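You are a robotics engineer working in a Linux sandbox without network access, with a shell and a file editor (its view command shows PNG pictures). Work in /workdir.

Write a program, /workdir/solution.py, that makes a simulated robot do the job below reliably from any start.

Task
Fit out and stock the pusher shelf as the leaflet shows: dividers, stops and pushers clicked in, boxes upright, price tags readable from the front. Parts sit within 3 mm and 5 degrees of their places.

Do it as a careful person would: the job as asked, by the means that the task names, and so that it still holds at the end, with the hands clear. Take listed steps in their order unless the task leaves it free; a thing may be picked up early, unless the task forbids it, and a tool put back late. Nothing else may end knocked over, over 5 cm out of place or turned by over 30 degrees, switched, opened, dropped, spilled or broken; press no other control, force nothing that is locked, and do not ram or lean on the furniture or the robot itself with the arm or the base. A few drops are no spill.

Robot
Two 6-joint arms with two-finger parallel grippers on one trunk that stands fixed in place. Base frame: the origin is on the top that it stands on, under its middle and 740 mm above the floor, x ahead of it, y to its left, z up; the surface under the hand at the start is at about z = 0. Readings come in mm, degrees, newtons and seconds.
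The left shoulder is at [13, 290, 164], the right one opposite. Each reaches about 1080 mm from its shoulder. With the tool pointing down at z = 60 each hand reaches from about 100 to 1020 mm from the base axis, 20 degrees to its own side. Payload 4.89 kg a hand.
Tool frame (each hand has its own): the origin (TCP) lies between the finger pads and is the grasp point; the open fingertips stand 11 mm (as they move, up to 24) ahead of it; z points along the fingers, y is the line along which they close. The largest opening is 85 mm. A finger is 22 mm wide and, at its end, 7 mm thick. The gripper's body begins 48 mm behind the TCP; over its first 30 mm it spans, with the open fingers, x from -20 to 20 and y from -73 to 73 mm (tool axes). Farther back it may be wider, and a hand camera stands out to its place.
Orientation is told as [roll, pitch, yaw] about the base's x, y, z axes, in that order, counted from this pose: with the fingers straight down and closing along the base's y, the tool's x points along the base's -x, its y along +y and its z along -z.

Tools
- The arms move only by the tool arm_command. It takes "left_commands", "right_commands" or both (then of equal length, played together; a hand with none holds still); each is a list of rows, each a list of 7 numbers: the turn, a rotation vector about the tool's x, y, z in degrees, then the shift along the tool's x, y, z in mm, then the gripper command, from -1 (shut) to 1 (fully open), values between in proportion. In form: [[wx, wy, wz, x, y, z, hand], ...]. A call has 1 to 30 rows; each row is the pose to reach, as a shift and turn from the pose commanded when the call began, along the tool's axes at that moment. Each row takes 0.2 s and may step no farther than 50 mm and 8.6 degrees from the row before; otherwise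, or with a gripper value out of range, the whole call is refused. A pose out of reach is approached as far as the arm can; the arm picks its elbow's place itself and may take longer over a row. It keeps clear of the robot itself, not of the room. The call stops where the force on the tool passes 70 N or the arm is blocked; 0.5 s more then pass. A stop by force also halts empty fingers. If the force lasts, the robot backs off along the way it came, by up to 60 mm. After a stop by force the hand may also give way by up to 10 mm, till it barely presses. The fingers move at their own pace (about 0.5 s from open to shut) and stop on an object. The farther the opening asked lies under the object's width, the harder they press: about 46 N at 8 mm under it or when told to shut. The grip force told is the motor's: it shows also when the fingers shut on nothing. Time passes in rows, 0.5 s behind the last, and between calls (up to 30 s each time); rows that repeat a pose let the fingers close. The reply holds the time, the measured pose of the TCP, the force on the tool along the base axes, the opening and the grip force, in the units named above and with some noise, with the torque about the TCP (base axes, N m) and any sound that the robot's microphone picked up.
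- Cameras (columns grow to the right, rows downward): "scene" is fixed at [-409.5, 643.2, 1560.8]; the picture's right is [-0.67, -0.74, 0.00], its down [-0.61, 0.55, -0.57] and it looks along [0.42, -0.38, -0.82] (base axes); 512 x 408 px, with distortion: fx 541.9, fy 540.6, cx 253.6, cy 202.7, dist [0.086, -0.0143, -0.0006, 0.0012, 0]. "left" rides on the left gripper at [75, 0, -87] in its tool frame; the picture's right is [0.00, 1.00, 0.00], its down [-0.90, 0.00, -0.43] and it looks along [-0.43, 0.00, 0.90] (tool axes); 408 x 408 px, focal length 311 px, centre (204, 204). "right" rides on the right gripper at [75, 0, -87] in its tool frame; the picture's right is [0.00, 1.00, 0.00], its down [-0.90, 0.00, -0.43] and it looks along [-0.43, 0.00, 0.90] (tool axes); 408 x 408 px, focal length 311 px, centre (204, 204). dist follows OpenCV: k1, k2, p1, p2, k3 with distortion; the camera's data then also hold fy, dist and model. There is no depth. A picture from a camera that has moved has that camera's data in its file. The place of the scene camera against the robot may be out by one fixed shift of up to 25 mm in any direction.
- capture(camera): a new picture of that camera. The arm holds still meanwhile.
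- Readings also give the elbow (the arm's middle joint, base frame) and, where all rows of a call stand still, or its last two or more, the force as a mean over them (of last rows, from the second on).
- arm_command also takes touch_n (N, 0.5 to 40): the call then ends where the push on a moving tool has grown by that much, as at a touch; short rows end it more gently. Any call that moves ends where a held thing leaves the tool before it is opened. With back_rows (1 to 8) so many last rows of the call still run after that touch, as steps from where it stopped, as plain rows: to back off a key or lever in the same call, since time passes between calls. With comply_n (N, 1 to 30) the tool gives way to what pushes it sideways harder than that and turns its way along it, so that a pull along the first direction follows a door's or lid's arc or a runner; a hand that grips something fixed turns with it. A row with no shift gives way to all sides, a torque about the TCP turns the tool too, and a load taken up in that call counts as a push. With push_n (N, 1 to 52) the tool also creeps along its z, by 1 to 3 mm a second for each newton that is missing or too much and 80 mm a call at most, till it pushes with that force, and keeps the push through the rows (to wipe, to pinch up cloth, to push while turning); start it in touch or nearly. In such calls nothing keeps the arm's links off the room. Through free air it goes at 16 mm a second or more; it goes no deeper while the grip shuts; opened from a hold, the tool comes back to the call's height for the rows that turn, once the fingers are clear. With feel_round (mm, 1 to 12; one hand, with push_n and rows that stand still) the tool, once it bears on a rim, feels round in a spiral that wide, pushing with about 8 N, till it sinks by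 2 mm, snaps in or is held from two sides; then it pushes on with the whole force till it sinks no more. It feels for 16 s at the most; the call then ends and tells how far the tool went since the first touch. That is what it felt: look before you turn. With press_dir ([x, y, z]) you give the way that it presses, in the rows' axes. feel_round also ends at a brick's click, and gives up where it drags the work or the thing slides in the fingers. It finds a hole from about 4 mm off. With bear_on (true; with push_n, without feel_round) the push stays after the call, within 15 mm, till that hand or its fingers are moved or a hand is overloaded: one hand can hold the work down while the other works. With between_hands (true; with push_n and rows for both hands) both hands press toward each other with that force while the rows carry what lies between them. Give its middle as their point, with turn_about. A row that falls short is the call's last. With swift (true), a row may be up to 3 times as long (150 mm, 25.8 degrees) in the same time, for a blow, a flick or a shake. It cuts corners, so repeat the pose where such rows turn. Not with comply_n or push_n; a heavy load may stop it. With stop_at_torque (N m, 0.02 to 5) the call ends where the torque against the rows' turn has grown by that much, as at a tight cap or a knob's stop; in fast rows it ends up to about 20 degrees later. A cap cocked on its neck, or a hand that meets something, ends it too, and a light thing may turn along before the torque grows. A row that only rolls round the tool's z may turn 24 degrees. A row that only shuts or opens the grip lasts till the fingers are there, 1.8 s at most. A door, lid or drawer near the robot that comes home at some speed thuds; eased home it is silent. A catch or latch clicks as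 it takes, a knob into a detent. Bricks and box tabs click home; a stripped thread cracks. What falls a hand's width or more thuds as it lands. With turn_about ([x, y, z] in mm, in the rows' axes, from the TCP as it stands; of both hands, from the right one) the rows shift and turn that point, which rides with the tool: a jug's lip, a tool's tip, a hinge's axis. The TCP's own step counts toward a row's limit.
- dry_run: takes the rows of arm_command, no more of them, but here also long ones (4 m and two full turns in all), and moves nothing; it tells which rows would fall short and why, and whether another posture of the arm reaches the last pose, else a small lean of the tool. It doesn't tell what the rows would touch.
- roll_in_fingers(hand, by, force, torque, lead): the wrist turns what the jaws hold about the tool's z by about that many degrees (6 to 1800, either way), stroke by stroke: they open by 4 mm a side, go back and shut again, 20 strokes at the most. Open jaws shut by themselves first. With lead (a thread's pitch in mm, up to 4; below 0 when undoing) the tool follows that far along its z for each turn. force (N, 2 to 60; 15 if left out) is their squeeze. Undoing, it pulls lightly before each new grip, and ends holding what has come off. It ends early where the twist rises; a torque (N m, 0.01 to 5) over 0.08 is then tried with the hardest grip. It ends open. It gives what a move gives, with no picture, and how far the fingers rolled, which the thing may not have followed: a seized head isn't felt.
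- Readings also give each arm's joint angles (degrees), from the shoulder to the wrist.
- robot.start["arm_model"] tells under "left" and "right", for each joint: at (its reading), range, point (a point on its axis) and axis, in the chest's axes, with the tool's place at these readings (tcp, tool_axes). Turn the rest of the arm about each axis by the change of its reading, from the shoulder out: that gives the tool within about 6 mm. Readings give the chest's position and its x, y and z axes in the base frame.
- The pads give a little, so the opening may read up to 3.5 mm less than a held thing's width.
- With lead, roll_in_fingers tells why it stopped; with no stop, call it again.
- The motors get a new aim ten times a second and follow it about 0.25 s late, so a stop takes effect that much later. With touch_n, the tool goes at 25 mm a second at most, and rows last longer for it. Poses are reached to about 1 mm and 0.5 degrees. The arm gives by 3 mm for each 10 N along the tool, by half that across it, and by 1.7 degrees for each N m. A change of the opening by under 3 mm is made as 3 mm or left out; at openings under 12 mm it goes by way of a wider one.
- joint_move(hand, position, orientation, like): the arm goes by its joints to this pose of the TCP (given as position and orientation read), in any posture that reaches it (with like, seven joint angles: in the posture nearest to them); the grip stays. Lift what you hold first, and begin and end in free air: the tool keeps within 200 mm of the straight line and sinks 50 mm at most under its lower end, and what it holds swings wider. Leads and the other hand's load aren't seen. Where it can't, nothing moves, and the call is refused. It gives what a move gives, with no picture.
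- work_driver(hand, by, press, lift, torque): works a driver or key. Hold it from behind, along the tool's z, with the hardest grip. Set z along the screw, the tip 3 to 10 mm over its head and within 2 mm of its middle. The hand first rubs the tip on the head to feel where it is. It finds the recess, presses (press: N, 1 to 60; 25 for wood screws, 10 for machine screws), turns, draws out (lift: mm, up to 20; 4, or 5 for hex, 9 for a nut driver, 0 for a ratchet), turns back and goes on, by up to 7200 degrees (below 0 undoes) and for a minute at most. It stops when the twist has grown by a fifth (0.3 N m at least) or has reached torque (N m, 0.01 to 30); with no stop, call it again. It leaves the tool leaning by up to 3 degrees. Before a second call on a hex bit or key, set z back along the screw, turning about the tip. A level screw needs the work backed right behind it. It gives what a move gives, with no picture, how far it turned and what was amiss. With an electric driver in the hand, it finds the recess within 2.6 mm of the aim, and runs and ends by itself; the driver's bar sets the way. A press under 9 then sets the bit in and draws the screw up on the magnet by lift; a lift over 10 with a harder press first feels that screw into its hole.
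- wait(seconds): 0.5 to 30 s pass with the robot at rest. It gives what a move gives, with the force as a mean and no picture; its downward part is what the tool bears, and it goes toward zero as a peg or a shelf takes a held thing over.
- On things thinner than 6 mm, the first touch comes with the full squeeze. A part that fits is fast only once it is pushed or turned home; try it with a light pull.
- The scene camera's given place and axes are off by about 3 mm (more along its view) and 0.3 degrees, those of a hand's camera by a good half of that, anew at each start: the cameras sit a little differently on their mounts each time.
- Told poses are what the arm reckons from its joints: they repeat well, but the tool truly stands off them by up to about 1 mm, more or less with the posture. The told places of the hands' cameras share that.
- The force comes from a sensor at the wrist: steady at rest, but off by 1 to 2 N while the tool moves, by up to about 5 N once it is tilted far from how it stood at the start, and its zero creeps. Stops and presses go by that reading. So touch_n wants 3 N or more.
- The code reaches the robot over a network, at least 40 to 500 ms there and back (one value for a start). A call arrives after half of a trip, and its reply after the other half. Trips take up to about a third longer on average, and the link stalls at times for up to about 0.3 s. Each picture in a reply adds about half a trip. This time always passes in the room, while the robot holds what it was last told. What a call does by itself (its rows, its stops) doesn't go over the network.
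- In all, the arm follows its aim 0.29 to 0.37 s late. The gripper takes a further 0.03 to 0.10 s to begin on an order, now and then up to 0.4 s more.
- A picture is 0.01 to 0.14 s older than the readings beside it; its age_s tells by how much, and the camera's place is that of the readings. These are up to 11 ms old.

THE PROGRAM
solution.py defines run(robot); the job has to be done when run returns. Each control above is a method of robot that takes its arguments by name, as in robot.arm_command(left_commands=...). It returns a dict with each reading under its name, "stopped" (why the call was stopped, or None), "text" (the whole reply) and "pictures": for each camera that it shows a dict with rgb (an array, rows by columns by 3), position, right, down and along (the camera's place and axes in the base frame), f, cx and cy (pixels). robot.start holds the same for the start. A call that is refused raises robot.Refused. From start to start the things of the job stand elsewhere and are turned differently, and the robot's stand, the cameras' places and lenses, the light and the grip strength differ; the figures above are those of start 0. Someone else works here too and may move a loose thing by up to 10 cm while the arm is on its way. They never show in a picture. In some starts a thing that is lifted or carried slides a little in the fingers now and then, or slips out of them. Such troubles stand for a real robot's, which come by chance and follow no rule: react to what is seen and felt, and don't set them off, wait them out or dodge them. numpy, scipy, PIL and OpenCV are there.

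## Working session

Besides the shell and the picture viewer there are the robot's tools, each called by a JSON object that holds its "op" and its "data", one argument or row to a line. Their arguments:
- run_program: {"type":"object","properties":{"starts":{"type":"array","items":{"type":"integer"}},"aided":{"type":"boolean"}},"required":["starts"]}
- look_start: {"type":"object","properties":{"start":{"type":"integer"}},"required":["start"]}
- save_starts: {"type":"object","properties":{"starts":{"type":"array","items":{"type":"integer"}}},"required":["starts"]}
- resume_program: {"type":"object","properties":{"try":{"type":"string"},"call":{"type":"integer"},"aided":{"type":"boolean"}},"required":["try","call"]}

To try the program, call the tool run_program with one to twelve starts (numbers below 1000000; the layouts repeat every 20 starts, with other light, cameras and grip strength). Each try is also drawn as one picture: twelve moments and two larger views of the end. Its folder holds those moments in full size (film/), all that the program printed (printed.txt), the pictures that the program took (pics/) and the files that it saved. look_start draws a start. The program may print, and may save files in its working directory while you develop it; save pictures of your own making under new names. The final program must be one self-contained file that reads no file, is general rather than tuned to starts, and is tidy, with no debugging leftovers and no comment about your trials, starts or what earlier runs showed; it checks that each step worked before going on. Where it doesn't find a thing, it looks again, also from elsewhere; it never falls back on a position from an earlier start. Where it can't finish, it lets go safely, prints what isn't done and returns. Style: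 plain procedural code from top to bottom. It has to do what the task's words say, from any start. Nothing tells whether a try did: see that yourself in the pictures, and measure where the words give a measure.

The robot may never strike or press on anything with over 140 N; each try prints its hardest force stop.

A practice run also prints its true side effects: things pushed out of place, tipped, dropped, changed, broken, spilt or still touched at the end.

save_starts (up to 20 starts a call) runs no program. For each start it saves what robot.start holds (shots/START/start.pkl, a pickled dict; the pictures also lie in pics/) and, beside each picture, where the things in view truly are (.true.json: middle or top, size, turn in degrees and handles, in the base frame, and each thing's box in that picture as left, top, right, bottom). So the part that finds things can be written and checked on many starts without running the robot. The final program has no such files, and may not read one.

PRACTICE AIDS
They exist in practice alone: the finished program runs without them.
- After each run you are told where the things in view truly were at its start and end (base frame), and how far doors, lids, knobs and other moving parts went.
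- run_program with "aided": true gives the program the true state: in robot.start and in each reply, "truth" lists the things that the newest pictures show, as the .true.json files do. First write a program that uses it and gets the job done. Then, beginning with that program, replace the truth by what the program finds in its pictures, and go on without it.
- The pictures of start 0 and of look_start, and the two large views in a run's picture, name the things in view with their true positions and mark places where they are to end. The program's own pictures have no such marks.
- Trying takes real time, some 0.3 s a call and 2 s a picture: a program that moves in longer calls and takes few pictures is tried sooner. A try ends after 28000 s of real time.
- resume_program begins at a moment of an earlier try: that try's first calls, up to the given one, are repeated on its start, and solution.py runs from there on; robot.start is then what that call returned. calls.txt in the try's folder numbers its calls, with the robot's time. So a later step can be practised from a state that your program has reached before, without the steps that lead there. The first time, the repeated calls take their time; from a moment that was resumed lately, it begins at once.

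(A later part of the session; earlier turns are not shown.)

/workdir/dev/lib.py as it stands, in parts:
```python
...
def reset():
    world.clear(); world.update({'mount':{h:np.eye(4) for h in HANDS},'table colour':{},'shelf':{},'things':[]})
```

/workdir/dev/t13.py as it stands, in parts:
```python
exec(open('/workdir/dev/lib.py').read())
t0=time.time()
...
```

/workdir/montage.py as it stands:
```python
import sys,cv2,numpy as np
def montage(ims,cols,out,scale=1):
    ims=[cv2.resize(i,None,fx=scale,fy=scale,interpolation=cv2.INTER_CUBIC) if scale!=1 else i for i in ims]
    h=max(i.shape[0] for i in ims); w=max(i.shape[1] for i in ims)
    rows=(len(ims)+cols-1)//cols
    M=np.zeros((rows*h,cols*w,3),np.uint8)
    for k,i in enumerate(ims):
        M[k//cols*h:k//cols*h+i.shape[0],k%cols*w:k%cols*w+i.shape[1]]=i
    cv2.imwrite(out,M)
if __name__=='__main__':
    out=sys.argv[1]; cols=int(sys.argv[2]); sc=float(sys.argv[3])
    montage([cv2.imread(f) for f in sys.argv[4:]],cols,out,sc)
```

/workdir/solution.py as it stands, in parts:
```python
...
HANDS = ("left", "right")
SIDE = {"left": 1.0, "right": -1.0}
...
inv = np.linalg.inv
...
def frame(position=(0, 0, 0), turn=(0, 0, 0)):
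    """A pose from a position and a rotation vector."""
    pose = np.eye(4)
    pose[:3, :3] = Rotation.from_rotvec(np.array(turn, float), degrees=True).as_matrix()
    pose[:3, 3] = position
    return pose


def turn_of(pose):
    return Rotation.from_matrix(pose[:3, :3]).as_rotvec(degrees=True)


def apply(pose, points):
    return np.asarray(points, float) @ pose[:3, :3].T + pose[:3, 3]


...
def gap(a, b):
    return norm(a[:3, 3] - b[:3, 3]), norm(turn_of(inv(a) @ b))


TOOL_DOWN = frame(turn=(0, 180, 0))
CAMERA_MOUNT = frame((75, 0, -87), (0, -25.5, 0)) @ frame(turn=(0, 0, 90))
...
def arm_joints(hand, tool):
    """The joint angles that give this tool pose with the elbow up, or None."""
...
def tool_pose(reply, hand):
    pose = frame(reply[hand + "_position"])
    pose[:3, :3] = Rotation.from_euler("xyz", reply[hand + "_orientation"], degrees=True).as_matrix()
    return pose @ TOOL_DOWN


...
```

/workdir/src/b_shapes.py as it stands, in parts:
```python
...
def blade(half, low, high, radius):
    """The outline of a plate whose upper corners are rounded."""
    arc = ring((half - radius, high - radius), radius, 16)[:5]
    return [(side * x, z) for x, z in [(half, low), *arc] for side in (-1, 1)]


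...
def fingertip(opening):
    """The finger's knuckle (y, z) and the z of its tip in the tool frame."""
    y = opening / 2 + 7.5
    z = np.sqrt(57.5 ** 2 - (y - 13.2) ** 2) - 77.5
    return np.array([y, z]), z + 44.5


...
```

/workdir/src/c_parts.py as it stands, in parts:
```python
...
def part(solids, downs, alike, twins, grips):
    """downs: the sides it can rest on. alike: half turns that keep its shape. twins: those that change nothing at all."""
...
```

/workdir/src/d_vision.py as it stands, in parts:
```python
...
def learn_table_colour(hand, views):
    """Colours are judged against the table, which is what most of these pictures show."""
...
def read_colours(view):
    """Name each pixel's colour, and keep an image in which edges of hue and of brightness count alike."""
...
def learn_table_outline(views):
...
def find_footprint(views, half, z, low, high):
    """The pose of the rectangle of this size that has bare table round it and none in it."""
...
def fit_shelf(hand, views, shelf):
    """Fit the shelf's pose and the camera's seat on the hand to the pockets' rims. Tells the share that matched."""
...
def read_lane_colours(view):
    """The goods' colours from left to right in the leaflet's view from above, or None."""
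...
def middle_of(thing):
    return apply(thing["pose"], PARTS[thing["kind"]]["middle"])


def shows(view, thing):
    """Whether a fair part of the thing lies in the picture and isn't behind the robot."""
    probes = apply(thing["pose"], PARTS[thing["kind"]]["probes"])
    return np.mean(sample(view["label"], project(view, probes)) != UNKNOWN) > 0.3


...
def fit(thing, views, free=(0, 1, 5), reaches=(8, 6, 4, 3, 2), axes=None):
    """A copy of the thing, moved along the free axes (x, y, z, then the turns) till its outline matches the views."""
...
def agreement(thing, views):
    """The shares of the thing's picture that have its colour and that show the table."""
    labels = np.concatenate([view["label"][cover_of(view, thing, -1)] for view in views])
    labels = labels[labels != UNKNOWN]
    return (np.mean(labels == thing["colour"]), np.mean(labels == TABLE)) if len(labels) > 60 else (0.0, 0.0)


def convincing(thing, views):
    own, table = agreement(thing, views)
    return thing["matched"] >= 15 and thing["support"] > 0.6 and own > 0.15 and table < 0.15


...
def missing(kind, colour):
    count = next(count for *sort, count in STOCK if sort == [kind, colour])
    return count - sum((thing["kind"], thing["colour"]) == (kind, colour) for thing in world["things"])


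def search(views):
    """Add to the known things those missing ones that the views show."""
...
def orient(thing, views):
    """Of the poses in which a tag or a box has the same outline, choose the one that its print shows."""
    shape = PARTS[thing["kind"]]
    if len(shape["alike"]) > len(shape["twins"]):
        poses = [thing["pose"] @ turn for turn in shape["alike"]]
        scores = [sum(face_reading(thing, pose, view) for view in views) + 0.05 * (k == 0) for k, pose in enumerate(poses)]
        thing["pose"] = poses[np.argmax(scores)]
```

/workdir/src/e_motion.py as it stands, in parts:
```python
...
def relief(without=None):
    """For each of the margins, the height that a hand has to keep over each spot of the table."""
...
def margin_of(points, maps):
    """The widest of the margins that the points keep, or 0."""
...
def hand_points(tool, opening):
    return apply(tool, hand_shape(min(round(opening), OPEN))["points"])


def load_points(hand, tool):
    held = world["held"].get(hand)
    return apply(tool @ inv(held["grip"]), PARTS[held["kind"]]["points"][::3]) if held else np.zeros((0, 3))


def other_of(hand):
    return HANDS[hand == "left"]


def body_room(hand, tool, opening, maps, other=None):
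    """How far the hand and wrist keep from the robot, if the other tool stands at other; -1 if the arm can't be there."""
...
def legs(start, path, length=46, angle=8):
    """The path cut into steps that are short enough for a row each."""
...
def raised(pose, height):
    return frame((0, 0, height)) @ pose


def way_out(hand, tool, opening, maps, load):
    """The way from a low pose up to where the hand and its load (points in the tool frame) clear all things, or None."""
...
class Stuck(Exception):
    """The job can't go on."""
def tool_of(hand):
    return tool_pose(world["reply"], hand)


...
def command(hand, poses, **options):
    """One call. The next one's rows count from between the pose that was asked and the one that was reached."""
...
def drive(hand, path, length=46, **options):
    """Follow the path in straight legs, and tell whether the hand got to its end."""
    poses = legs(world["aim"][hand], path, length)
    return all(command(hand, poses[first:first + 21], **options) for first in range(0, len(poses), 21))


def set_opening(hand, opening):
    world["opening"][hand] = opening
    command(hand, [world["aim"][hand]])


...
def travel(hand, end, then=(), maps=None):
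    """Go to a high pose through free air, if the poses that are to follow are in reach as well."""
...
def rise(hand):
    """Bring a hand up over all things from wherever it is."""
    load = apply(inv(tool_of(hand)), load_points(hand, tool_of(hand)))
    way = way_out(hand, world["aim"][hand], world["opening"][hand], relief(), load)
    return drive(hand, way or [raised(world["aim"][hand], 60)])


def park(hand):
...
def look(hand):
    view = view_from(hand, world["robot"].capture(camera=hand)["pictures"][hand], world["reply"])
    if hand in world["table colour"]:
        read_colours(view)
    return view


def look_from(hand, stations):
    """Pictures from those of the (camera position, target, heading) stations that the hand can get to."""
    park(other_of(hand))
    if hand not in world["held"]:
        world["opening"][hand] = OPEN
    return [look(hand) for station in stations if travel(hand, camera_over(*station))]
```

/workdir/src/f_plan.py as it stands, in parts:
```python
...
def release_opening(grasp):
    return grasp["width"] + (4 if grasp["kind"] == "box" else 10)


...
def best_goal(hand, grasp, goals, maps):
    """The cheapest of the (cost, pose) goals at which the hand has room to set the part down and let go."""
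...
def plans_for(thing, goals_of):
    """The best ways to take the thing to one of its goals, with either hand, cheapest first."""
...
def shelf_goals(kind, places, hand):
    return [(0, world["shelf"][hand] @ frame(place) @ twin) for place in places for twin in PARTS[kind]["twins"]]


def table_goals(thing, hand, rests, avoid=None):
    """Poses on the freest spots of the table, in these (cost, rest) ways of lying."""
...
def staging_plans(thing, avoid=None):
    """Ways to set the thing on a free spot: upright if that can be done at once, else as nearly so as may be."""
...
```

```bash
cd /workdir; cat > src/g_job.py <<'E'


# ---------------------------------------------------------------- finding things

def table_stations(hand):
    stations = (((330, 0, 430), (330, 0, 0)), ((420, 230, 400), (400, 230, 0)), ((440, 450, 400), (420, 450, 0)),
                ((340, 520, 380), (210, 500, 0)), ((320, 300, 380), (190, 300, 0)), ((210, 100, 380), (160, 90, 0)))
    return [(np.multiply(place, (1, SIDE[hand], 1)), np.multiply(target, (1, SIDE[hand], 1)), 0) for place, target in stations]


def stations_round(target, headings, height, aside):
    return [(target + apply(frame(turn=(0, 0, heading)), (-aside, 0, height)), target, heading) for heading in headings]


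def survey():
    """Find the shelf, the leaflet and the loose parts, and settle how each camera sits on its hand."""
    views = []
    for hand in HANDS:
        own = look_from(hand, table_stations(hand))
        if len(own) < 3:
            raise Stuck(f"the {hand} camera can't be brought over the table")
        learn_table_colour(hand, own)
        views += own
    for view in views:
        read_colours(view)
    for again in (False, True):
        if again:
            views += look_from("right", stations_round(np.array([350, 0, 0]), (-70, 0, 70), 450, 60))
        shelf = find_footprint(views, (114, 126), SHELF_TOP, (180, -250), (460, 250))
        leaflet = find_footprint(views, (97, 210), 0, (450, -320), (750, 320))
        if shelf is not None and leaflet is not None:
            break
    else:
        raise Stuck("the shelf and the leaflet weren't both found")
    world["leaflet"], world["shelf"] = leaflet, {hand: shelf for hand in HANDS}
    learn_table_outline(views)
    for hand in HANDS[::-1]:
        for height, aside in ((250, 100), (300, 50)):
            views += look_from(hand, stations_round(shelf[:3, 3], SIDE[hand] * np.array([-85, 0, 85, 170]), height, aside))
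            world["shelf"][hand], share = fit_shelf(hand, [view for view in views if view["hand"] == hand], shelf)
            if share > 0.55:
                break
        else:
            raise Stuck(f"the shelf's pockets don't show clearly to the {hand} camera")
    del world["fixtures"]
    for place in ((-290, -110, 300), (-240, -150, 260), (-330, -40, 340)):
        seen = look_from("left", [(apply(leaflet, place), apply(leaflet, (-75, -110, 50)), 0)])
        world["lanes"] = seen and read_lane_colours(seen[0])
        if world["lanes"]:
            break
    else:
        raise Stuck("the order of the goods can't be read from the leaflet")
    update(views)
    find_lost(views=views)


def all_found():
    return not any(missing(kind, colour) for kind, colour, _ in STOCK)


def update(views):
    """Bring the list of loose things in line with new pictures. Tells where things have gone from."""
    left_from = []
    for thing in [thing for thing in world["things"] if not thing["placed"]]:
        seeing = [view for view in views if shows(view, thing)]
        if seeing and agreement(thing, seeing)[1] > 0.17:
            moved = fit(thing, seeing)
            if convincing(moved, seeing) or agreement(thing, seeing)[1] > 0.3:
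                left_from.append(middle_of(thing))
                forget(thing)
                world["things"] += [moved] * convincing(moved, seeing)
    known = len(world["things"])
    search(views)
    for thing in world["things"][known:]:
        orient(thing, views)
    return left_from


def forget(thing):
    world["things"] = [other for other in world["things"] if other is not thing]


def find_lost(near=None, views=()):
    """Look for missing things: round the place where they were last, then over the whole table from new sides."""
    views = list(views)
    rounds = [(hand, table_stations(hand)) for hand in HANDS if not views or near is not None]
    rounds += [(hand, stations_round(np.array([x, SIDE[hand] * y, 0]), (-60, 60), 380, 70))
               for y, x in itertools.product((380, 130), (430, 220)) for hand in HANDS]
    if near is not None:
        hand = HANDS[int(near[1] < 0)] if abs(near[1]) > 200 else world["active"]
        centre = np.array([max(near[0], 160), near[1], 0])
        rounds.sort(key=lambda entry: entry[0] != hand)
        rounds.insert(0, (hand, stations_round(centre, (-60, 0, 60), 350, 0) + stations_round(centre, (-150, 150), 340, 100)))
    for hand, stations in rounds:
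        if all_found():
            return
        if hand not in world["held"]:
            views += look_from(hand, stations)
            update(views)


# ---------------------------------------------------------------- taking and setting down

def name_of(thing):
    return f"{COLOUR_NAMES[thing['colour']]} {thing['kind']}"


def squeeze_of(grasp):
    """Cartons are held just under their width, all else with the full force."""
    return max(0, grasp["width"] - (2.5 if grasp["kind"] == "box" else 10))


def holds(hand, grasp):
    opening = world["reply"][hand + "_opening"]
    return world["reply"][hand + "_finger_force"] > 6 and max(1, grasp["width"] - 4) < opening < grasp["width"] + 2.5


def track(thing, views):
    """Fit the thing that is about to be taken. False if it or another one is no longer where it was."""
    before = thing["pose"]
    gone = update(views[-1:])
    if not gone and any(shows(view, thing) for view in views):
        fitted = fit(thing, views, reaches=(8, 5, 3, 2))
        if convincing(fitted, views[-1:]):
            thing.update(fitted)
            orient(thing, views)
        elif shows(views[-1], thing):
            gone = [middle_of(thing)]
            forget(thing)
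    if gone and not all_found():
        rise(views[-1]["hand"])
        find_lost(gone[0], views[-1:])
    distance, angle = gap(before, thing["pose"])
    return not gone and distance < 4 and angle < 5


def take(plan):
    """Go to the thing, look at it from high and from low, and lift it. True if it is in the hand."""
    hand, thing, grasp = plan["hand"], plan["thing"], plan["grasp"]
    planned = thing["pose"] @ grasp["grip"]
    way, maps = legs(planned, plan["way"], 10), relief()
    low = next((k for k in range(3, len(way)) if margin_of(hand_points(way[k], OPEN), maps) >= 8
                and body_room(hand, way[k], OPEN, maps) >= 27), len(way) - 1)
    views = [look(hand)]
    if not track(thing, views):
        return False
    if drive(hand, [*way[low + 1::4][::-1], way[low]]):
        views.append(look(hand))
        if track(thing, views) and close_on(plan, [planned] + way[:low + 1]):
            return lift(hand, plan["way"])
    rise(hand)
    return False


def close_on(plan, way):
    """Feel down the way, shifted to where the thing was last seen, and shut the fingers on it."""
    hand, thing, grasp = plan["hand"], plan["thing"], plan["grasp"]
    way = [thing["pose"] @ grasp["grip"] @ inv(way[0]) @ pose for pose in way[::-1]]
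    set_opening(hand, plan["opening"])
    drive(hand, way[:1])
    drive(hand, way[1:], touch_n=7)
    if gap(tool_of(hand), way[-1])[0] < 3:
        reached = tool_of(hand)
        set_opening(hand, squeeze_of(grasp))
        if holds(hand, grasp):
            off = inv(way[-1]) @ reached
            grip = grasp["grip"] @ frame(off[:3, 3] * (1, 0, 1), turn_of(off) * (0, 1, 0))
            world["held"][hand] = {**grasp, "grip": grip, "colour": thing["colour"]}
            forget(thing)
            return True
        set_opening(hand, plan["opening"])
    drive(hand, way[::-3] + way[:1])
    return False


def lift(hand, way):
    drive(hand, [raised(world["aim"][hand], 16)], 8) and drive(hand, way, 30)
    return still_held(hand)


def still_held(hand):
    """Whether the hand still has its part. If not, the part is looked for."""
    if holds(hand, world["held"][hand]):
        return True
    print(f"The {name_of(world['held'].pop(hand))} slipped out of the {hand} hand.")
    near = tool_of(hand)[:3, 3]
    rise(hand)
    find_lost(near)
    return False


def check_grip(hand):
    """Measure in the hand's own picture how the part has slid between the pads."""
    held, view = world["held"][hand], look(hand)
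    tool = view["told"] @ inv(CAMERA_MOUNT)
    seen = fit({**held, "pose": tool @ inv(held["grip"])}, [view], (0, 2, 4), (12, 8, 5, 3, 2), tool)
    return seen


def bring_over(hand, goal):
    """Carry the held part over its goal. Gives the way up from there, or None."""
    held, maps = world["held"][hand], relief()
    tool = goal @ held["grip"]
    way = way_out(hand, tool, release_opening(held), maps, apply(inv(held["grip"]), PARTS[held["kind"]]["probes"]))
    return way if way and travel(hand, way[-1], [*way[-2::-1], tool], maps) else None


def lower(hand, goal, way):
    """Lower the held part till it bears. Tells how far above its goal it has stopped."""
    held, maps = world["held"][hand], relief()
    tool = goal @ held["grip"]
    free = next((height for height in range(16, 130, 8) if margin_of(load_points(hand, raised(tool, height)), maps) >= 8
                 and margin_of(hand_points(raised(tool, height), held["width"]), maps) >= 8), 130)
    if drive(hand, [*way[-2::-1], raised(tool, min(free, way[0][2, 3] - tool[2, 3]))], 35):
        drive(hand, [raised(tool, 9)], 10, touch_n=4) and drive(hand, [raised(tool, -1.5)], 2.5, touch_n=4)
    return tool_of(hand)[2, 3] - tool[2, 3]


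def heard_click():
    return bool(world["reply"].get("heard"))


def click_in(hand, goal):
    """Push the held part home, feeling round for the pocket if it stands on the rim."""
    if heard_click():
        return True
    down = [float(value) for value in -world["aim"][hand][2, :3]]
    command(hand, [world["aim"][hand]] * 10, push_n=50, feel_round=4, press_dir=down)
    return heard_click()


def let_go(hand, pose, placed, way):
    held = world["held"].pop(hand)
    thing = {"kind": held["kind"], "colour": held["colour"], "pose": pose, "placed": placed}
    world["things"].append(thing)
    set_opening(hand, release_opening(held))
    shift = tool_of(hand)[:3, 3] - (pose @ held["grip"])[:3, 3]
    drive(hand, [frame(shift * (1, 1, 0)) @ pose for pose in way], 30)
    return thing


def put_on_table(hand, goal=None):
    """Set the held part down on a free spot, upright if the grip allows."""
    held = world["held"][hand]
    thing = {**held, "pose": tool_of(hand) @ inv(held["grip"])}
    rests = [rest @ turn for rest in PARTS[held["kind"]]["rests"] for turn in PARTS[held["kind"]]["alike"]]
    goals = None
    for _ in range(5):
        if goal is None:
            goals = goals or table_goals(thing, hand, [(6 * (1 - rest[2, 2]), rest) for rest in rests])
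            goal = best_goal(hand, held, goals, relief())[1]
            goals = [entry for entry in goals if entry[1] is not goal]
        way = None if goal is None else bring_over(hand, goal)
        if not still_held(hand):
            return
        if way:
            lower(hand, goal, way)
            let_go(hand, goal, False, way)
            return
        goal = None
    raise Stuck(f"there is no spot for the {name_of(held)}")


def put_in_shelf(hand, place):
    """Bring the held part to its place in the shelf. True if it is in."""
    held = world["held"][hand]
    goals = sorted(shelf_goals(held["kind"], [place], hand), key=lambda goal: best_goal(hand, held, [goal], relief())[0]
                   + gap(tool_of(hand), goal[1] @ held["grip"])[1] / 400)
    goal = goals[0][1]
    check_grip(hand)
    way = bring_over(hand, goal)
    if not still_held(hand):
        return False
    if way:
        check_grip(hand)
        above = lower(hand, goal, way)
        if above < 2.5 if held["kind"] == "box" else above < POCKET_DEPTH + 3 and click_in(hand, goal):
            thing = let_go(hand, goal, True, way)
            return confirm(hand, thing)
        drive(hand, way, 30)
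    if still_held(hand):
        put_on_table(hand)
    return False


def confirm(hand, thing):
    set_opening(hand, OPEN)
    view = look(hand)
    seen = fit(thing, [view], reaches=(6, 4, 3, 2))
    return True


def hand_over(giver, goal):
    """Pass a divider that was taken by its foot to the other hand, which takes it by its blade."""
    taker, held = other_of(giver), world["held"][giver]
    if not travel(giver, goal @ held["grip"]) or not still_held(giver):
        return False
    pose = tool_of(giver) @ inv(held["grip"])
    world["opening"][taker] = 24
    for roll in (0, 180):
        grip = frame((-np.sign(held["grip"][0, 3]) * 8, 0, 50), (0, 0, roll)) @ TOOL_DOWN
        tool = pose @ grip
        if arm_joints(taker, tool) is not None and travel(taker, tool @ frame((0, 0, -90)), [tool]):
            break
    else:
        return False
    look(taker)
    drive(taker, [tool @ frame((0, 0, -45))]) and drive(taker, [tool], 10, touch_n=6)
    grasp = {**held, "grip": inv(pose) @ tool_of(taker), "width": 3}
    set_opening(taker, 0)
    leaving = giver if holds(taker, grasp) else taker
    set_opening(leaving, 22)
    if leaving == giver:
        world["held"] = {taker: {**grasp, "grip": grip}}
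    drive(leaving, [world["aim"][leaving] @ frame((0, 0, -90))], 25)
    park(leaving)
    return leaving == giver


# ---------------------------------------------------------------- the job

def start_on(plans):
    """Bring a hand over the thing for the first of the plans that the arm can follow. Gives that plan."""
    for plan in plans[:6]:
        hand, way = plan["hand"], plan["way"]
        park(other_of(hand))
        world["opening"][hand], world["active"] = OPEN, hand
        if travel(hand, way[-1], [*way[-2::-1], plan["thing"]["pose"] @ plan["grasp"]["grip"]]):
            return plan
    return None


def fill(kind, colour, place):
    """Get one part of this kind and colour to this place in the shelf."""
    for _ in range(12):
        loose = [thing for thing in world["things"] if (thing["kind"], thing["colour"], thing["placed"]) == (kind, colour, False)]
        if not loose:
            find_lost()
            continue
        upright = [thing for thing in loose if thing["pose"][2, 2] > 0.9]
        plans = [plan for thing in upright for plan in plans_for(thing, lambda hand: shelf_goals(kind, [place], hand))]
        plan = start_on(sorted(plans, key=lambda plan: plan["cost"]))
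        if plan:
            if take(plan) and put_in_shelf(plan["hand"], place):
                return
            continue
        if kind == "divider" and not upright:
            plan = start_on(sorted((plan for thing in loose for plan in plans_for(thing, handover_goals)), key=lambda plan: plan["cost"]))
            if plan and take(plan):
                hand = plan["hand"]
                if hand_over(hand, plan["goal"]):
                    if put_in_shelf(other_of(hand), place):
                        return
                elif hand in world["held"]:
                    put_on_table(hand)
            if plan:
                continue
        plan = start_on(sorted((plan for thing in loose for plan in staging_plans(thing)), key=lambda plan: plan["cost"]))
        if plan is None:
            break
        if take(plan):
            put_on_table(plan["hand"], plan["goal"])
    raise Stuck(f"no {COLOUR_NAMES[colour]} {kind} could be brought to its place")


def steps():
    """The leaflet's steps in their order: kind, colour and place in the shelf."""
    goods = list(zip(world["lanes"], LANES))
    return ([("divider", WHITE, (26, wall, -POCKET_DEPTH)) for wall in LANE_WALLS[::-1]]
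            + [("tag", colour, (-91, lane, -POCKET_DEPTH)) for colour, lane in goods]
            + [("stop", ORANGE, (-46, lane, -POCKET_DEPTH)) for lane in LANES]
            + [("box", colour, (row, lane, 0)) for row in (-27, 6) for colour, lane in goods]
            + [("pusher", BLACK, (47, lane, -POCKET_DEPTH)) for lane in LANES])


def begin(robot):
    world.clear()
    world.update({"robot": robot, "reply": robot.start, "aim": {hand: tool_pose(robot.start, hand) for hand in HANDS},
                  "opening": dict.fromkeys(HANDS, OPEN), "mount": dict.fromkeys(HANDS, np.eye(4)), "table colour": {},
                  "things": [], "held": {}, "active": "left"})
    for hand in HANDS:
        drive(hand, [raised(tool_of(hand), max(0, 340 - tool_of(hand)[2, 3]))])


def run(robot):
    begin(robot)
    try:
        survey()
        for step in steps():
            fill(*step)
    except Stuck as reason:
        print("Not done:", reason)
    for hand in HANDS:
        park(hand)
E
python3 - <<'E'
p='/workdir/src/d_vision.py'; s=open(p).read()
s=s.replace('''== (kind, colour) for thing in world["things"])''','''== (kind, colour) for thing in world["things"] + list(world["held"].values()))''')
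open(p,'w').write(s)
p='/workdir/dev/lib.py'; s=open(p).read()
s=s.replace("'things':[]}","'things':[],'held':{}}")
open(p,'w').write(s)
E
cat > dev/build.py <<'E'
import glob,sys
s=''.join(open(f).read() for f in sorted(glob.glob('/workdir/src/*.py')))
for f in sys.argv[1:]: s+='\n\n'+open('/workdir/dev/'+f).read()
open('/workdir/solution.py','w').write(s); compile(s,'solution.py','exec'); print(len(s.splitlines()),'lines')
E
cat > dev/x_profile.py <<'E'
import pickle,time
def save(name):
    pickle.dump({k:v for k,v in world.items() if k not in('robot','fixtures')},open(name,'wb'))
def run(robot):
    begin(robot); survey(); save('world.pkl'); print('found',len(world['things']),world['reply']['clock'])
    S=world['shelf']['left']; h='left'
    print(S[:3,3],world['shelf']['right'][:3,3])
    for w,yaw in((56,90),(18,90),(18,0)):
        set_opening(h,w); tip=fingertip(w)[1]; print('opening',world['reply']['left_opening'],yaw)
        for d in (2.5,6,10,15,20,25):
            reach=w/2+7.5 if yaw else 11
            T=lambda back,z: S@frame((-114-back,-70,z),(0,0,yaw))@TOOL_DOWN
            if d==2.5: print(travel(h,T(reach+20,170)))
            drive(h,[T(reach+20,tip-d)])
            drive(h,[T(reach-1.5,tip-d)],1.5,touch_n=3)
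            p=apply(inv(S),tool_of(h)[:3,3]); print('  depth',round(tip-p[2],1),'outer',round(-114-p[0]-(w/2 if yaw else 0),1),world['reply']['left_contact_force'],world['reply']['stopped'])
            drive(h,[T(reach+20,tip-d)])
        drive(h,[T(reach+20,170)])
E
python3 dev/build.py x_profile.py
```

```text
1488 lines
```

{"op": "run_program", "data": {
  "starts": [16]
}}

```text
start 16: the program ran to its end; ended at 254 s after 138 calls; force stops 0; side effects: none; picture: runs/010_start16/film.png
truly, at the start (base frame, mm): mini zip bag box middle [311.0, -246.0, 45.0], turned 175.0 degrees; mini zip bag box middle [455.0, -157.0, 45.0], turned -121.0 degrees; red price tag middle [121.0, -201.0, 8.0], turned 11.0 degrees; ice cube bag box middle [309.0, -324.0, 45.0], turned -113.0 degrees; ice cube bag box middle [457.0, -333.0, 45.0], turned -92.0 degrees; blue price tag middle [207.0, -154.0, 8.0], turned -111.0 degrees; bag clip box middle [308.0, -181.0, 45.0], turned -97.0 degrees; bag clip box middle [389.0, -123.0, 45.0], turned -105.0 degrees; green price tag middle [231.0, -293.0, 8.0], turned -77.0 degrees; shelf divider middle [204.0, 225.0, 27.0], turned -25.0 degrees; shelf divider middle [271.0, 288.0, 27.0], turned 0.0 degrees; shelf divider middle [330.0, 304.0, 27.0], turned 5.0 degrees; shelf divider middle [383.0, 280.0, 27.0], turned 9.0 degrees; front stop middle [139.0, 510.0, 18.0], turned -5.0 degrees; lane pusher middle [209.0, 379.0, 18.0], turned -7.0 degrees; front stop middle [234.0, 465.0, 6.0], turned 123.0 degrees
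truly, at the end (base frame, mm): mini zip bag box middle [311.0, -246.0, 45.0], turned 175.0 degrees; mini zip bag box middle [455.0, -157.0, 45.0], turned -121.0 degrees; red price tag middle [121.0, -201.0, 8.0], turned 11.0 degrees; ice cube bag box middle [309.0, -324.0, 45.0], turned -113.0 degrees; ice cube bag box middle [457.0, -333.0, 45.0], turned -92.0 degrees; blue price tag middle [207.0, -154.0, 8.0], turned -111.0 degrees; bag clip box middle [308.0, -181.0, 45.0], turned -97.0 degrees; bag clip box middle [389.0, -123.0, 45.0], turned -105.0 degrees; green price tag middle [231.0, -293.0, 8.0], turned -77.0 degrees; shelf divider middle [204.0, 225.0, 27.0], turned -25.0 degrees; shelf divider middle [271.0, 288.0, 27.0], turned 0.0 degrees; shelf divider middle [330.0, 304.0, 27.0], turned 5.0 degrees; shelf divider middle [383.0, 280.0, 27.0], turned 9.0 degrees; front stop middle [139.0, 510.0, 18.0], turned -5.0 degrees; lane pusher middle [209.0, 379.0, 18.0], turned -7.0 degrees; front stop middle [234.0, 465.0, 6.0], turned 123.0 degrees
, -0.7, -0.2] stopped in row 11 (left hand): the force on the tool changed by as much as was asked; the commanded pose now lies on the row's line, as far along as the tool got
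opening 18.3 90
True
  depth 2.4 outer 6.1 [-1.8, 1.1, 0.8] None
  depth 6.1 outer 11.5 [-0.6, 0.3, 0.3] stopped in row 14 (left hand): the force on the tool changed by as much as was asked; the commanded pose now lies on the row's line, as far along as the tool got
  depth 9.9 outer 13.1 [-1.4, 0.0, 0.5] stopped in row 13 (left hand): the force on the tool changed by as much as was asked; the commanded pose now lies on the row's line, as far along as the tool got
  depth 14.7 outer 14.7 [-1.2, -0.5, 0.2] stopped in row 12 (left hand): the force on the tool changed by as much as was asked; the commanded pose now lies on the row's line, as far along as the tool got
  depth 20.5 outer 15.4 [-1.3, 0.0, -0.4] stopped in row 11 (left hand): the force on the tool changed by as much as was asked; the commanded pose now lies on the row's line, as far along as the tool got
  depth 25.1 outer 15.3 [-1.1, -0.4, -0.1] stopped in row 11 (left hand): the force on the tool changed by as much as was asked; the commanded pose now lies on the row's line, as far along as the tool got
opening 18.3 0
True
  depth 3.1 outer 10.9 [-0.6, 0.2, 0.1] stopped in row 15 (left hand): the force on the tool changed by as much as was asked; the commanded pose now lies on the row's line, as far along as the tool got
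  depth 6.3 outer 12.8 [-1.1, -0.5, -0.2] stopped in row 15 (left hand): the force on the tool changed by as much as was asked; the commanded pose now lies on the row's line, as far along as the tool got
  depth 10.1 outer 12.7 [-0.6, 0.0, -0.1] stopped in row 15 (left hand): the force on the tool changed by as much as was asked; the commanded pose now lies on the row's line, as far along as the tool got
  depth 14.6 outer 12.7 [-1.0, -0.1, -0.3] stopped in row 15 (left hand): the force on the tool changed by as much as was asked; the commanded pose now lies on the row's line, as far along as the tool got
  depth 20.5 outer 12.7 [-1.1, -0.7, 0.0] stopped in row 15 (left hand): the force on the tool changed by as much as was asked; the commanded pose now lies on the row's line, as far along as the tool got
  depth 25.1 outer 12.9 [-0.7, 0.0, 0.4] stopped in row 15 (left hand): the force on the tool changed by as much as was asked; the commanded pose now lies on the row's line, as far along as the tool got
```

```bash
cd /workdir && wc -l src/*.py dev/*.py && cat dev/build.py && cat src/a_geometry.py src/b_shapes.py
```

```text
   108 src/a_geometry.py
   110 src/b_shapes.py
    61 src/c_parts.py
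   432 src/d_vision.py
   226 src/e_motion.py
   137 src/f_plan.py
   394 src/g_job.py
    37 dev/base0.py
     4 dev/build.py
    14 dev/fit0.py
   106 dev/k0.py
    19 dev/lib.py
    25 dev/m0.py
    10 dev/pk.py
     6 dev/sv.py
     9 dev/t1.py
    16 dev/t10.py
    49 dev/t11.py
    13 dev/t12.py
    19 dev/t13.py
    54 dev/t2.py
    11 dev/t3.py
    39 dev/t4.py
    16 dev/t5.py
    24 dev/t6.py
    16 dev/t7.py
    21 dev/t8.py
    17 dev/t9.py
    18 dev/x_profile.py
  2011 total
import glob,sys
s=''.join(open(f).read() for f in sorted(glob.glob('/workdir/src/*.py')))
for f in sys.argv[1:]: s+='\n\n'+open('/workdir/dev/'+f).read()
open('/workdir/solution.py','w').write(s); compile(s,'solution.py','exec'); print(len(s.splitlines()),'lines')
import functools
import itertools

import cv2
import numpy as np
from scipy.optimize import least_squares
from scipy.spatial import ConvexHull
from scipy.spatial.transform import Rotation

HANDS = ("left", "right")
SIDE = {"left": 1.0, "right": -1.0}
UP = np.array([0.0, 0.0, 1.0])
inv = np.linalg.inv
norm = np.linalg.norm


def frame(position=(0, 0, 0), turn=(0, 0, 0)):
    """A pose from a position and a rotation vector."""
    pose = np.eye(4)
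    pose[:3, :3] = Rotation.from_rotvec(np.array(turn, float), degrees=True).as_matrix()
    pose[:3, 3] = position
    return pose


def turn_of(pose):
    return Rotation.from_matrix(pose[:3, :3]).as_rotvec(degrees=True)


def apply(pose, points):
    return np.asarray(points, float) @ pose[:3, :3].T + pose[:3, 3]


def unit(vector):
    return vector / np.maximum(norm(vector, axis=-1, keepdims=True), 1e-9)


def between(a, b, share):
    pose = a @ frame(turn=share * turn_of(inv(a) @ b))
    pose[:3, 3] = a[:3, 3] + share * (b[:3, 3] - a[:3, 3])
    return pose


def gap(a, b):
    return norm(a[:3, 3] - b[:3, 3]), norm(turn_of(inv(a) @ b))


TOOL_DOWN = frame(turn=(0, 180, 0))
CAMERA_MOUNT = frame((75, 0, -87), (0, -25.5, 0)) @ frame(turn=(0, 0, 90))
ARM_BASE = np.array([60.0, 420.0, 164.0])
UPPER_ARM, FOREARM, WRIST_ASIDE, WRIST_LINK, WRIST_TO_TCP = 425.0, 392.0, 134.0, 100.0, 242.0
JOINT_RANGE = np.array([[-165, 165], [-90, 107], [12, 161], [-60, 268], [15, 165], [-171, 171]])


def mirror(hand):
    return np.diag([1.0, -SIDE[hand], 1.0, 1.0])


def arm_chain(hand, joints):
    """The tool's pose and the arm's corner points for six joint angles."""
    pan, lift, elbow, pitch, swing, roll = joints
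    base = frame(ARM_BASE * (1, -1, 1), (0, 0, pan))
    upper = base @ frame(turn=(0, lift, 0))
    fore = upper @ frame((0, 0, UPPER_ARM), (0, elbow, 0))
    wrist = fore @ frame((0, WRIST_ASIDE, FOREARM), (0, -pitch, 0))
    head = wrist @ frame((WRIST_LINK, 0, 0), (90 - swing, 0, 0))
    tool = head @ frame((0, 0, -WRIST_TO_TCP), (0, 0, -roll)) @ TOOL_DOWN
    flip = mirror(hand)
    return [flip @ link @ flip for link in (base, upper, fore, wrist, head, tool)]


def arm_joints(hand, tool):
    """The joint angles that give this tool pose with the elbow up, or None."""
    tool = mirror(hand) @ tool @ mirror(hand)
    head = tool[:3, 3] - WRIST_TO_TCP * tool[:3, 2] - ARM_BASE * (1, -1, 1)
    if np.hypot(*head[:2]) < WRIST_ASIDE + 15:
        return None
    pan = np.arctan2(head[1], head[0]) - np.arcsin(WRIST_ASIDE / np.hypot(*head[:2]))
    out, aside = np.array([np.cos(pan), np.sin(pan), 0]), np.array([-np.sin(pan), np.cos(pan), 0])
    link = unit(np.cross(tool[:3, 2], aside))
    wrist = head - WRIST_LINK * link
    reach = np.hypot(wrist @ out, wrist[2])
    bend = (reach ** 2 - UPPER_ARM ** 2 - FOREARM ** 2) / (2 * UPPER_ARM * FOREARM)
    if abs(bend) > 1:
        return None
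    elbow = np.arccos(bend)
    lift = np.arctan2(wrist @ out, wrist[2]) - np.arctan2(FOREARM * np.sin(elbow), UPPER_ARM + FOREARM * bend)
    pitch = lift + elbow + np.arctan2(link[2], link @ out)
    swing = np.arccos(tool[:3, 2] @ aside)
    roll = np.arctan2(link @ tool[:3, 1], -link @ tool[:3, 0])
    joints = np.degrees([pan, lift, elbow, pitch, swing, roll])
    joints[3] = (joints[3] + 76) % 360 - 76
    inside = (joints > JOINT_RANGE[:, 0]) & (joints < JOINT_RANGE[:, 1])
    return joints if inside.all() else None


def tool_pose(reply, hand):
    pose = frame(reply[hand + "_position"])
    pose[:3, :3] = Rotation.from_euler("xyz", reply[hand + "_orientation"], degrees=True).as_matrix()
    return pose @ TOOL_DOWN


def camera_over(position, target, heading):
    """The tool pose that puts the hand camera at position, aimed at target, the fingers toward heading."""
    along = unit(np.subtract(target, position).astype(float))
    right = unit(np.cross(frame(turn=(0, 0, heading))[:3, 0], along))
    camera = frame(position)
    camera[:3, :3] = np.column_stack([right, np.cross(along, right), along])
    return camera @ inv(CAMERA_MOUNT)


# ---------------------------------------------------------------- shapes

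def solid(corners):
    """A convex body: its corners, its face planes and its sharp edges."""
    corners = np.array(corners, float)
    hull = ConvexHull(corners)
    edges = []
    for face, others in enumerate(hull.neighbors):
        for other in others[others > face]:
            if hull.equations[face, :3] @ hull.equations[other, :3] < 0.999:
                ends = corners[np.intersect1d(hull.simplices[face], hull.simplices[other])]
                edges.append([*ends, hull.equations[face, :3], hull.equations[other, :3]])
    return {"corners": corners, "planes": np.unique(hull.equations.round(4) + 0.0, axis=0), "edges": np.array(edges),
            "faces": corners[hull.simplices]}


def block(xs, ys, zs):
    return solid(list(itertools.product(xs, ys, zs)))


def prism(outline, axis, ends):
    return solid([np.insert(np.array(point, float), axis, end) for point in outline for end in ends])


def ring(centre, radius, count=12):
    angles = np.arange(count) * 2 * np.pi / count
    return np.column_stack([np.cos(angles), np.sin(angles)]) * radius + centre


def blade(half, low, high, radius):
    """The outline of a plate whose upper corners are rounded."""
    arc = ring((half - radius, high - radius), radius, 16)[:5]
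    return [(side * x, z) for x, z in [(half, low), *arc] for side in (-1, 1)]


def skin(solids, step):
    """Points that cover the surfaces of these bodies, about one step apart."""
    points = []
    for a, b, c in np.concatenate([body["faces"] for body in solids]):
        count = int(max(norm(b - a), norm(c - a), norm(c - b)) / step * 1.5) + 1
        i, j = np.triu_indices(count + 1)
        points.append(a + np.outer(i / count, b - a) + np.outer(1 - j / count, c - a))
    points = np.concatenate(points)
    return points[np.unique(np.round(points / step), axis=0, return_index=True)[1]]


def depth_in(solids, points):
    """How deep each point lies in the bodies; outside, about minus its distance."""
    return -np.min([(points @ body["planes"][:, :3].T + body["planes"][:, 3]).max(-1) for body in solids], axis=0)


def outline_marks(solids, step):
    """Points along the sharp edges, each with the edge's direction and the normals of its two faces."""
    marks = []
    for start, end, first, second in np.concatenate([body["edges"] for body in solids]):
        count = max(1, round(norm(end - start) / step))
        marks += [[start + (end - start) * (k + 0.5) / count, unit(end - start), first, second] for k in range(count)]
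    return np.array(marks)


def fingertip(opening):
    """The finger's knuckle (y, z) and the z of its tip in the tool frame."""
    y = opening / 2 + 7.5
    z = np.sqrt(57.5 ** 2 - (y - 13.2) ** 2) - 77.5
    return np.array([y, z]), z + 44.5


@functools.cache
def hand_shape(opening):
    """The bodies of a hand in its tool frame, and points on them."""
    knuckle, tip = fingertip(opening)
    swing = 0.695 - np.arcsin((knuckle[0] - 13.2) / 57.5)
    heel, crank = knuckle + (18, -6.5), np.array([30.6 + 32 * np.cos(swing), 32 * np.sin(swing) - 84])
    pad = opening / 2
    fingers, wedges, links = [], [], []
    for side in ((1, 1), (-1, 1)):
        fingers += [block((-11, 11), (side[0] * pad, side[0] * (pad + 7.5)), (tip - 38, tip)),
                    block((-8.5, 8.5), (side[0] * (pad + 7), side[0] * (pad + 13.5)), (knuckle[1], tip - 5))]
        wedges.append(prism(np.vstack([[(pad + 7, tip - 5), (pad + 13.5, tip - 5), knuckle], ring(heel, 6.8, 8)]) * side, 0, (-10, 10)))
        for a, b, half in ((knuckle, heel, 14), (knuckle, (13.2, -77.5), 19.5), (heel, crank, 14), (crank, (30.6, -84), 6)):
            links.append(prism(np.vstack([ring(a, 6.8, 8), ring(b, 6.8, 8)]) * side, 0, (-half, half)))
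    body = [prism([(-16, -48), (16, -48), (-43, -80), (43, -80), (-36, -102), (36, -102)], 0, (-16, 16)),
            prism(ring((0, 0), 39), 2, (-100, -200)), block((-56, -30), (-17, 17), (-123, -82)),
            prism([(36, -126), (36, -114), (64, -93), (89, -82), (99, -107)], 1, (-16, 16))]
    return {"seen": fingers + links + body[:1], "points": np.vstack([skin(fingers + wedges, 2.5), skin(links, 5), skin(body, 7)])}


def arm_capsules(hand, joints):
    """An arm as capsules (start, end, radius), from its base to the gripper's body."""
    base, upper, fore, wrist, head, tool = arm_chain(hand, joints)
    inward = -SIDE[hand] * base[:3, 1]
    shoulder, elbow = base[:3, 3], fore[:3, 3]
    return [(shoulder * (1, 1, 0), shoulder, 68), (shoulder, shoulder + 138 * inward, 62),
            (shoulder + 138 * inward, elbow + 138 * inward, 54), (elbow + 138 * inward, elbow, 60),
            (elbow, wrist[:3, 3] - WRIST_ASIDE * inward, 42), (wrist[:3, 3] - (WRIST_ASIDE + 15) * inward, wrist[:3, 3], 42),
            (apply(wrist, (-20, 0, 0)), head[:3, 3], 42), (apply(tool, (0, 0, -265)), apply(tool, (0, 0, -100)), 42)]


POST = (np.array([0.0, 0.0, 0.0]), np.array([0.0, 0.0, 150.0]), 50)


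def room_to(capsules, points):
    """The smallest distance from the points to the capsules."""
    room = np.inf
    for start, end, radius in capsules:
        share = np.clip((points - start) @ (end - start) / ((end - start) @ (end - start)), 0, 1)
        room = min(room, norm(points - start - np.outer(share, end - start), axis=1).min() - radius)
    return room
```

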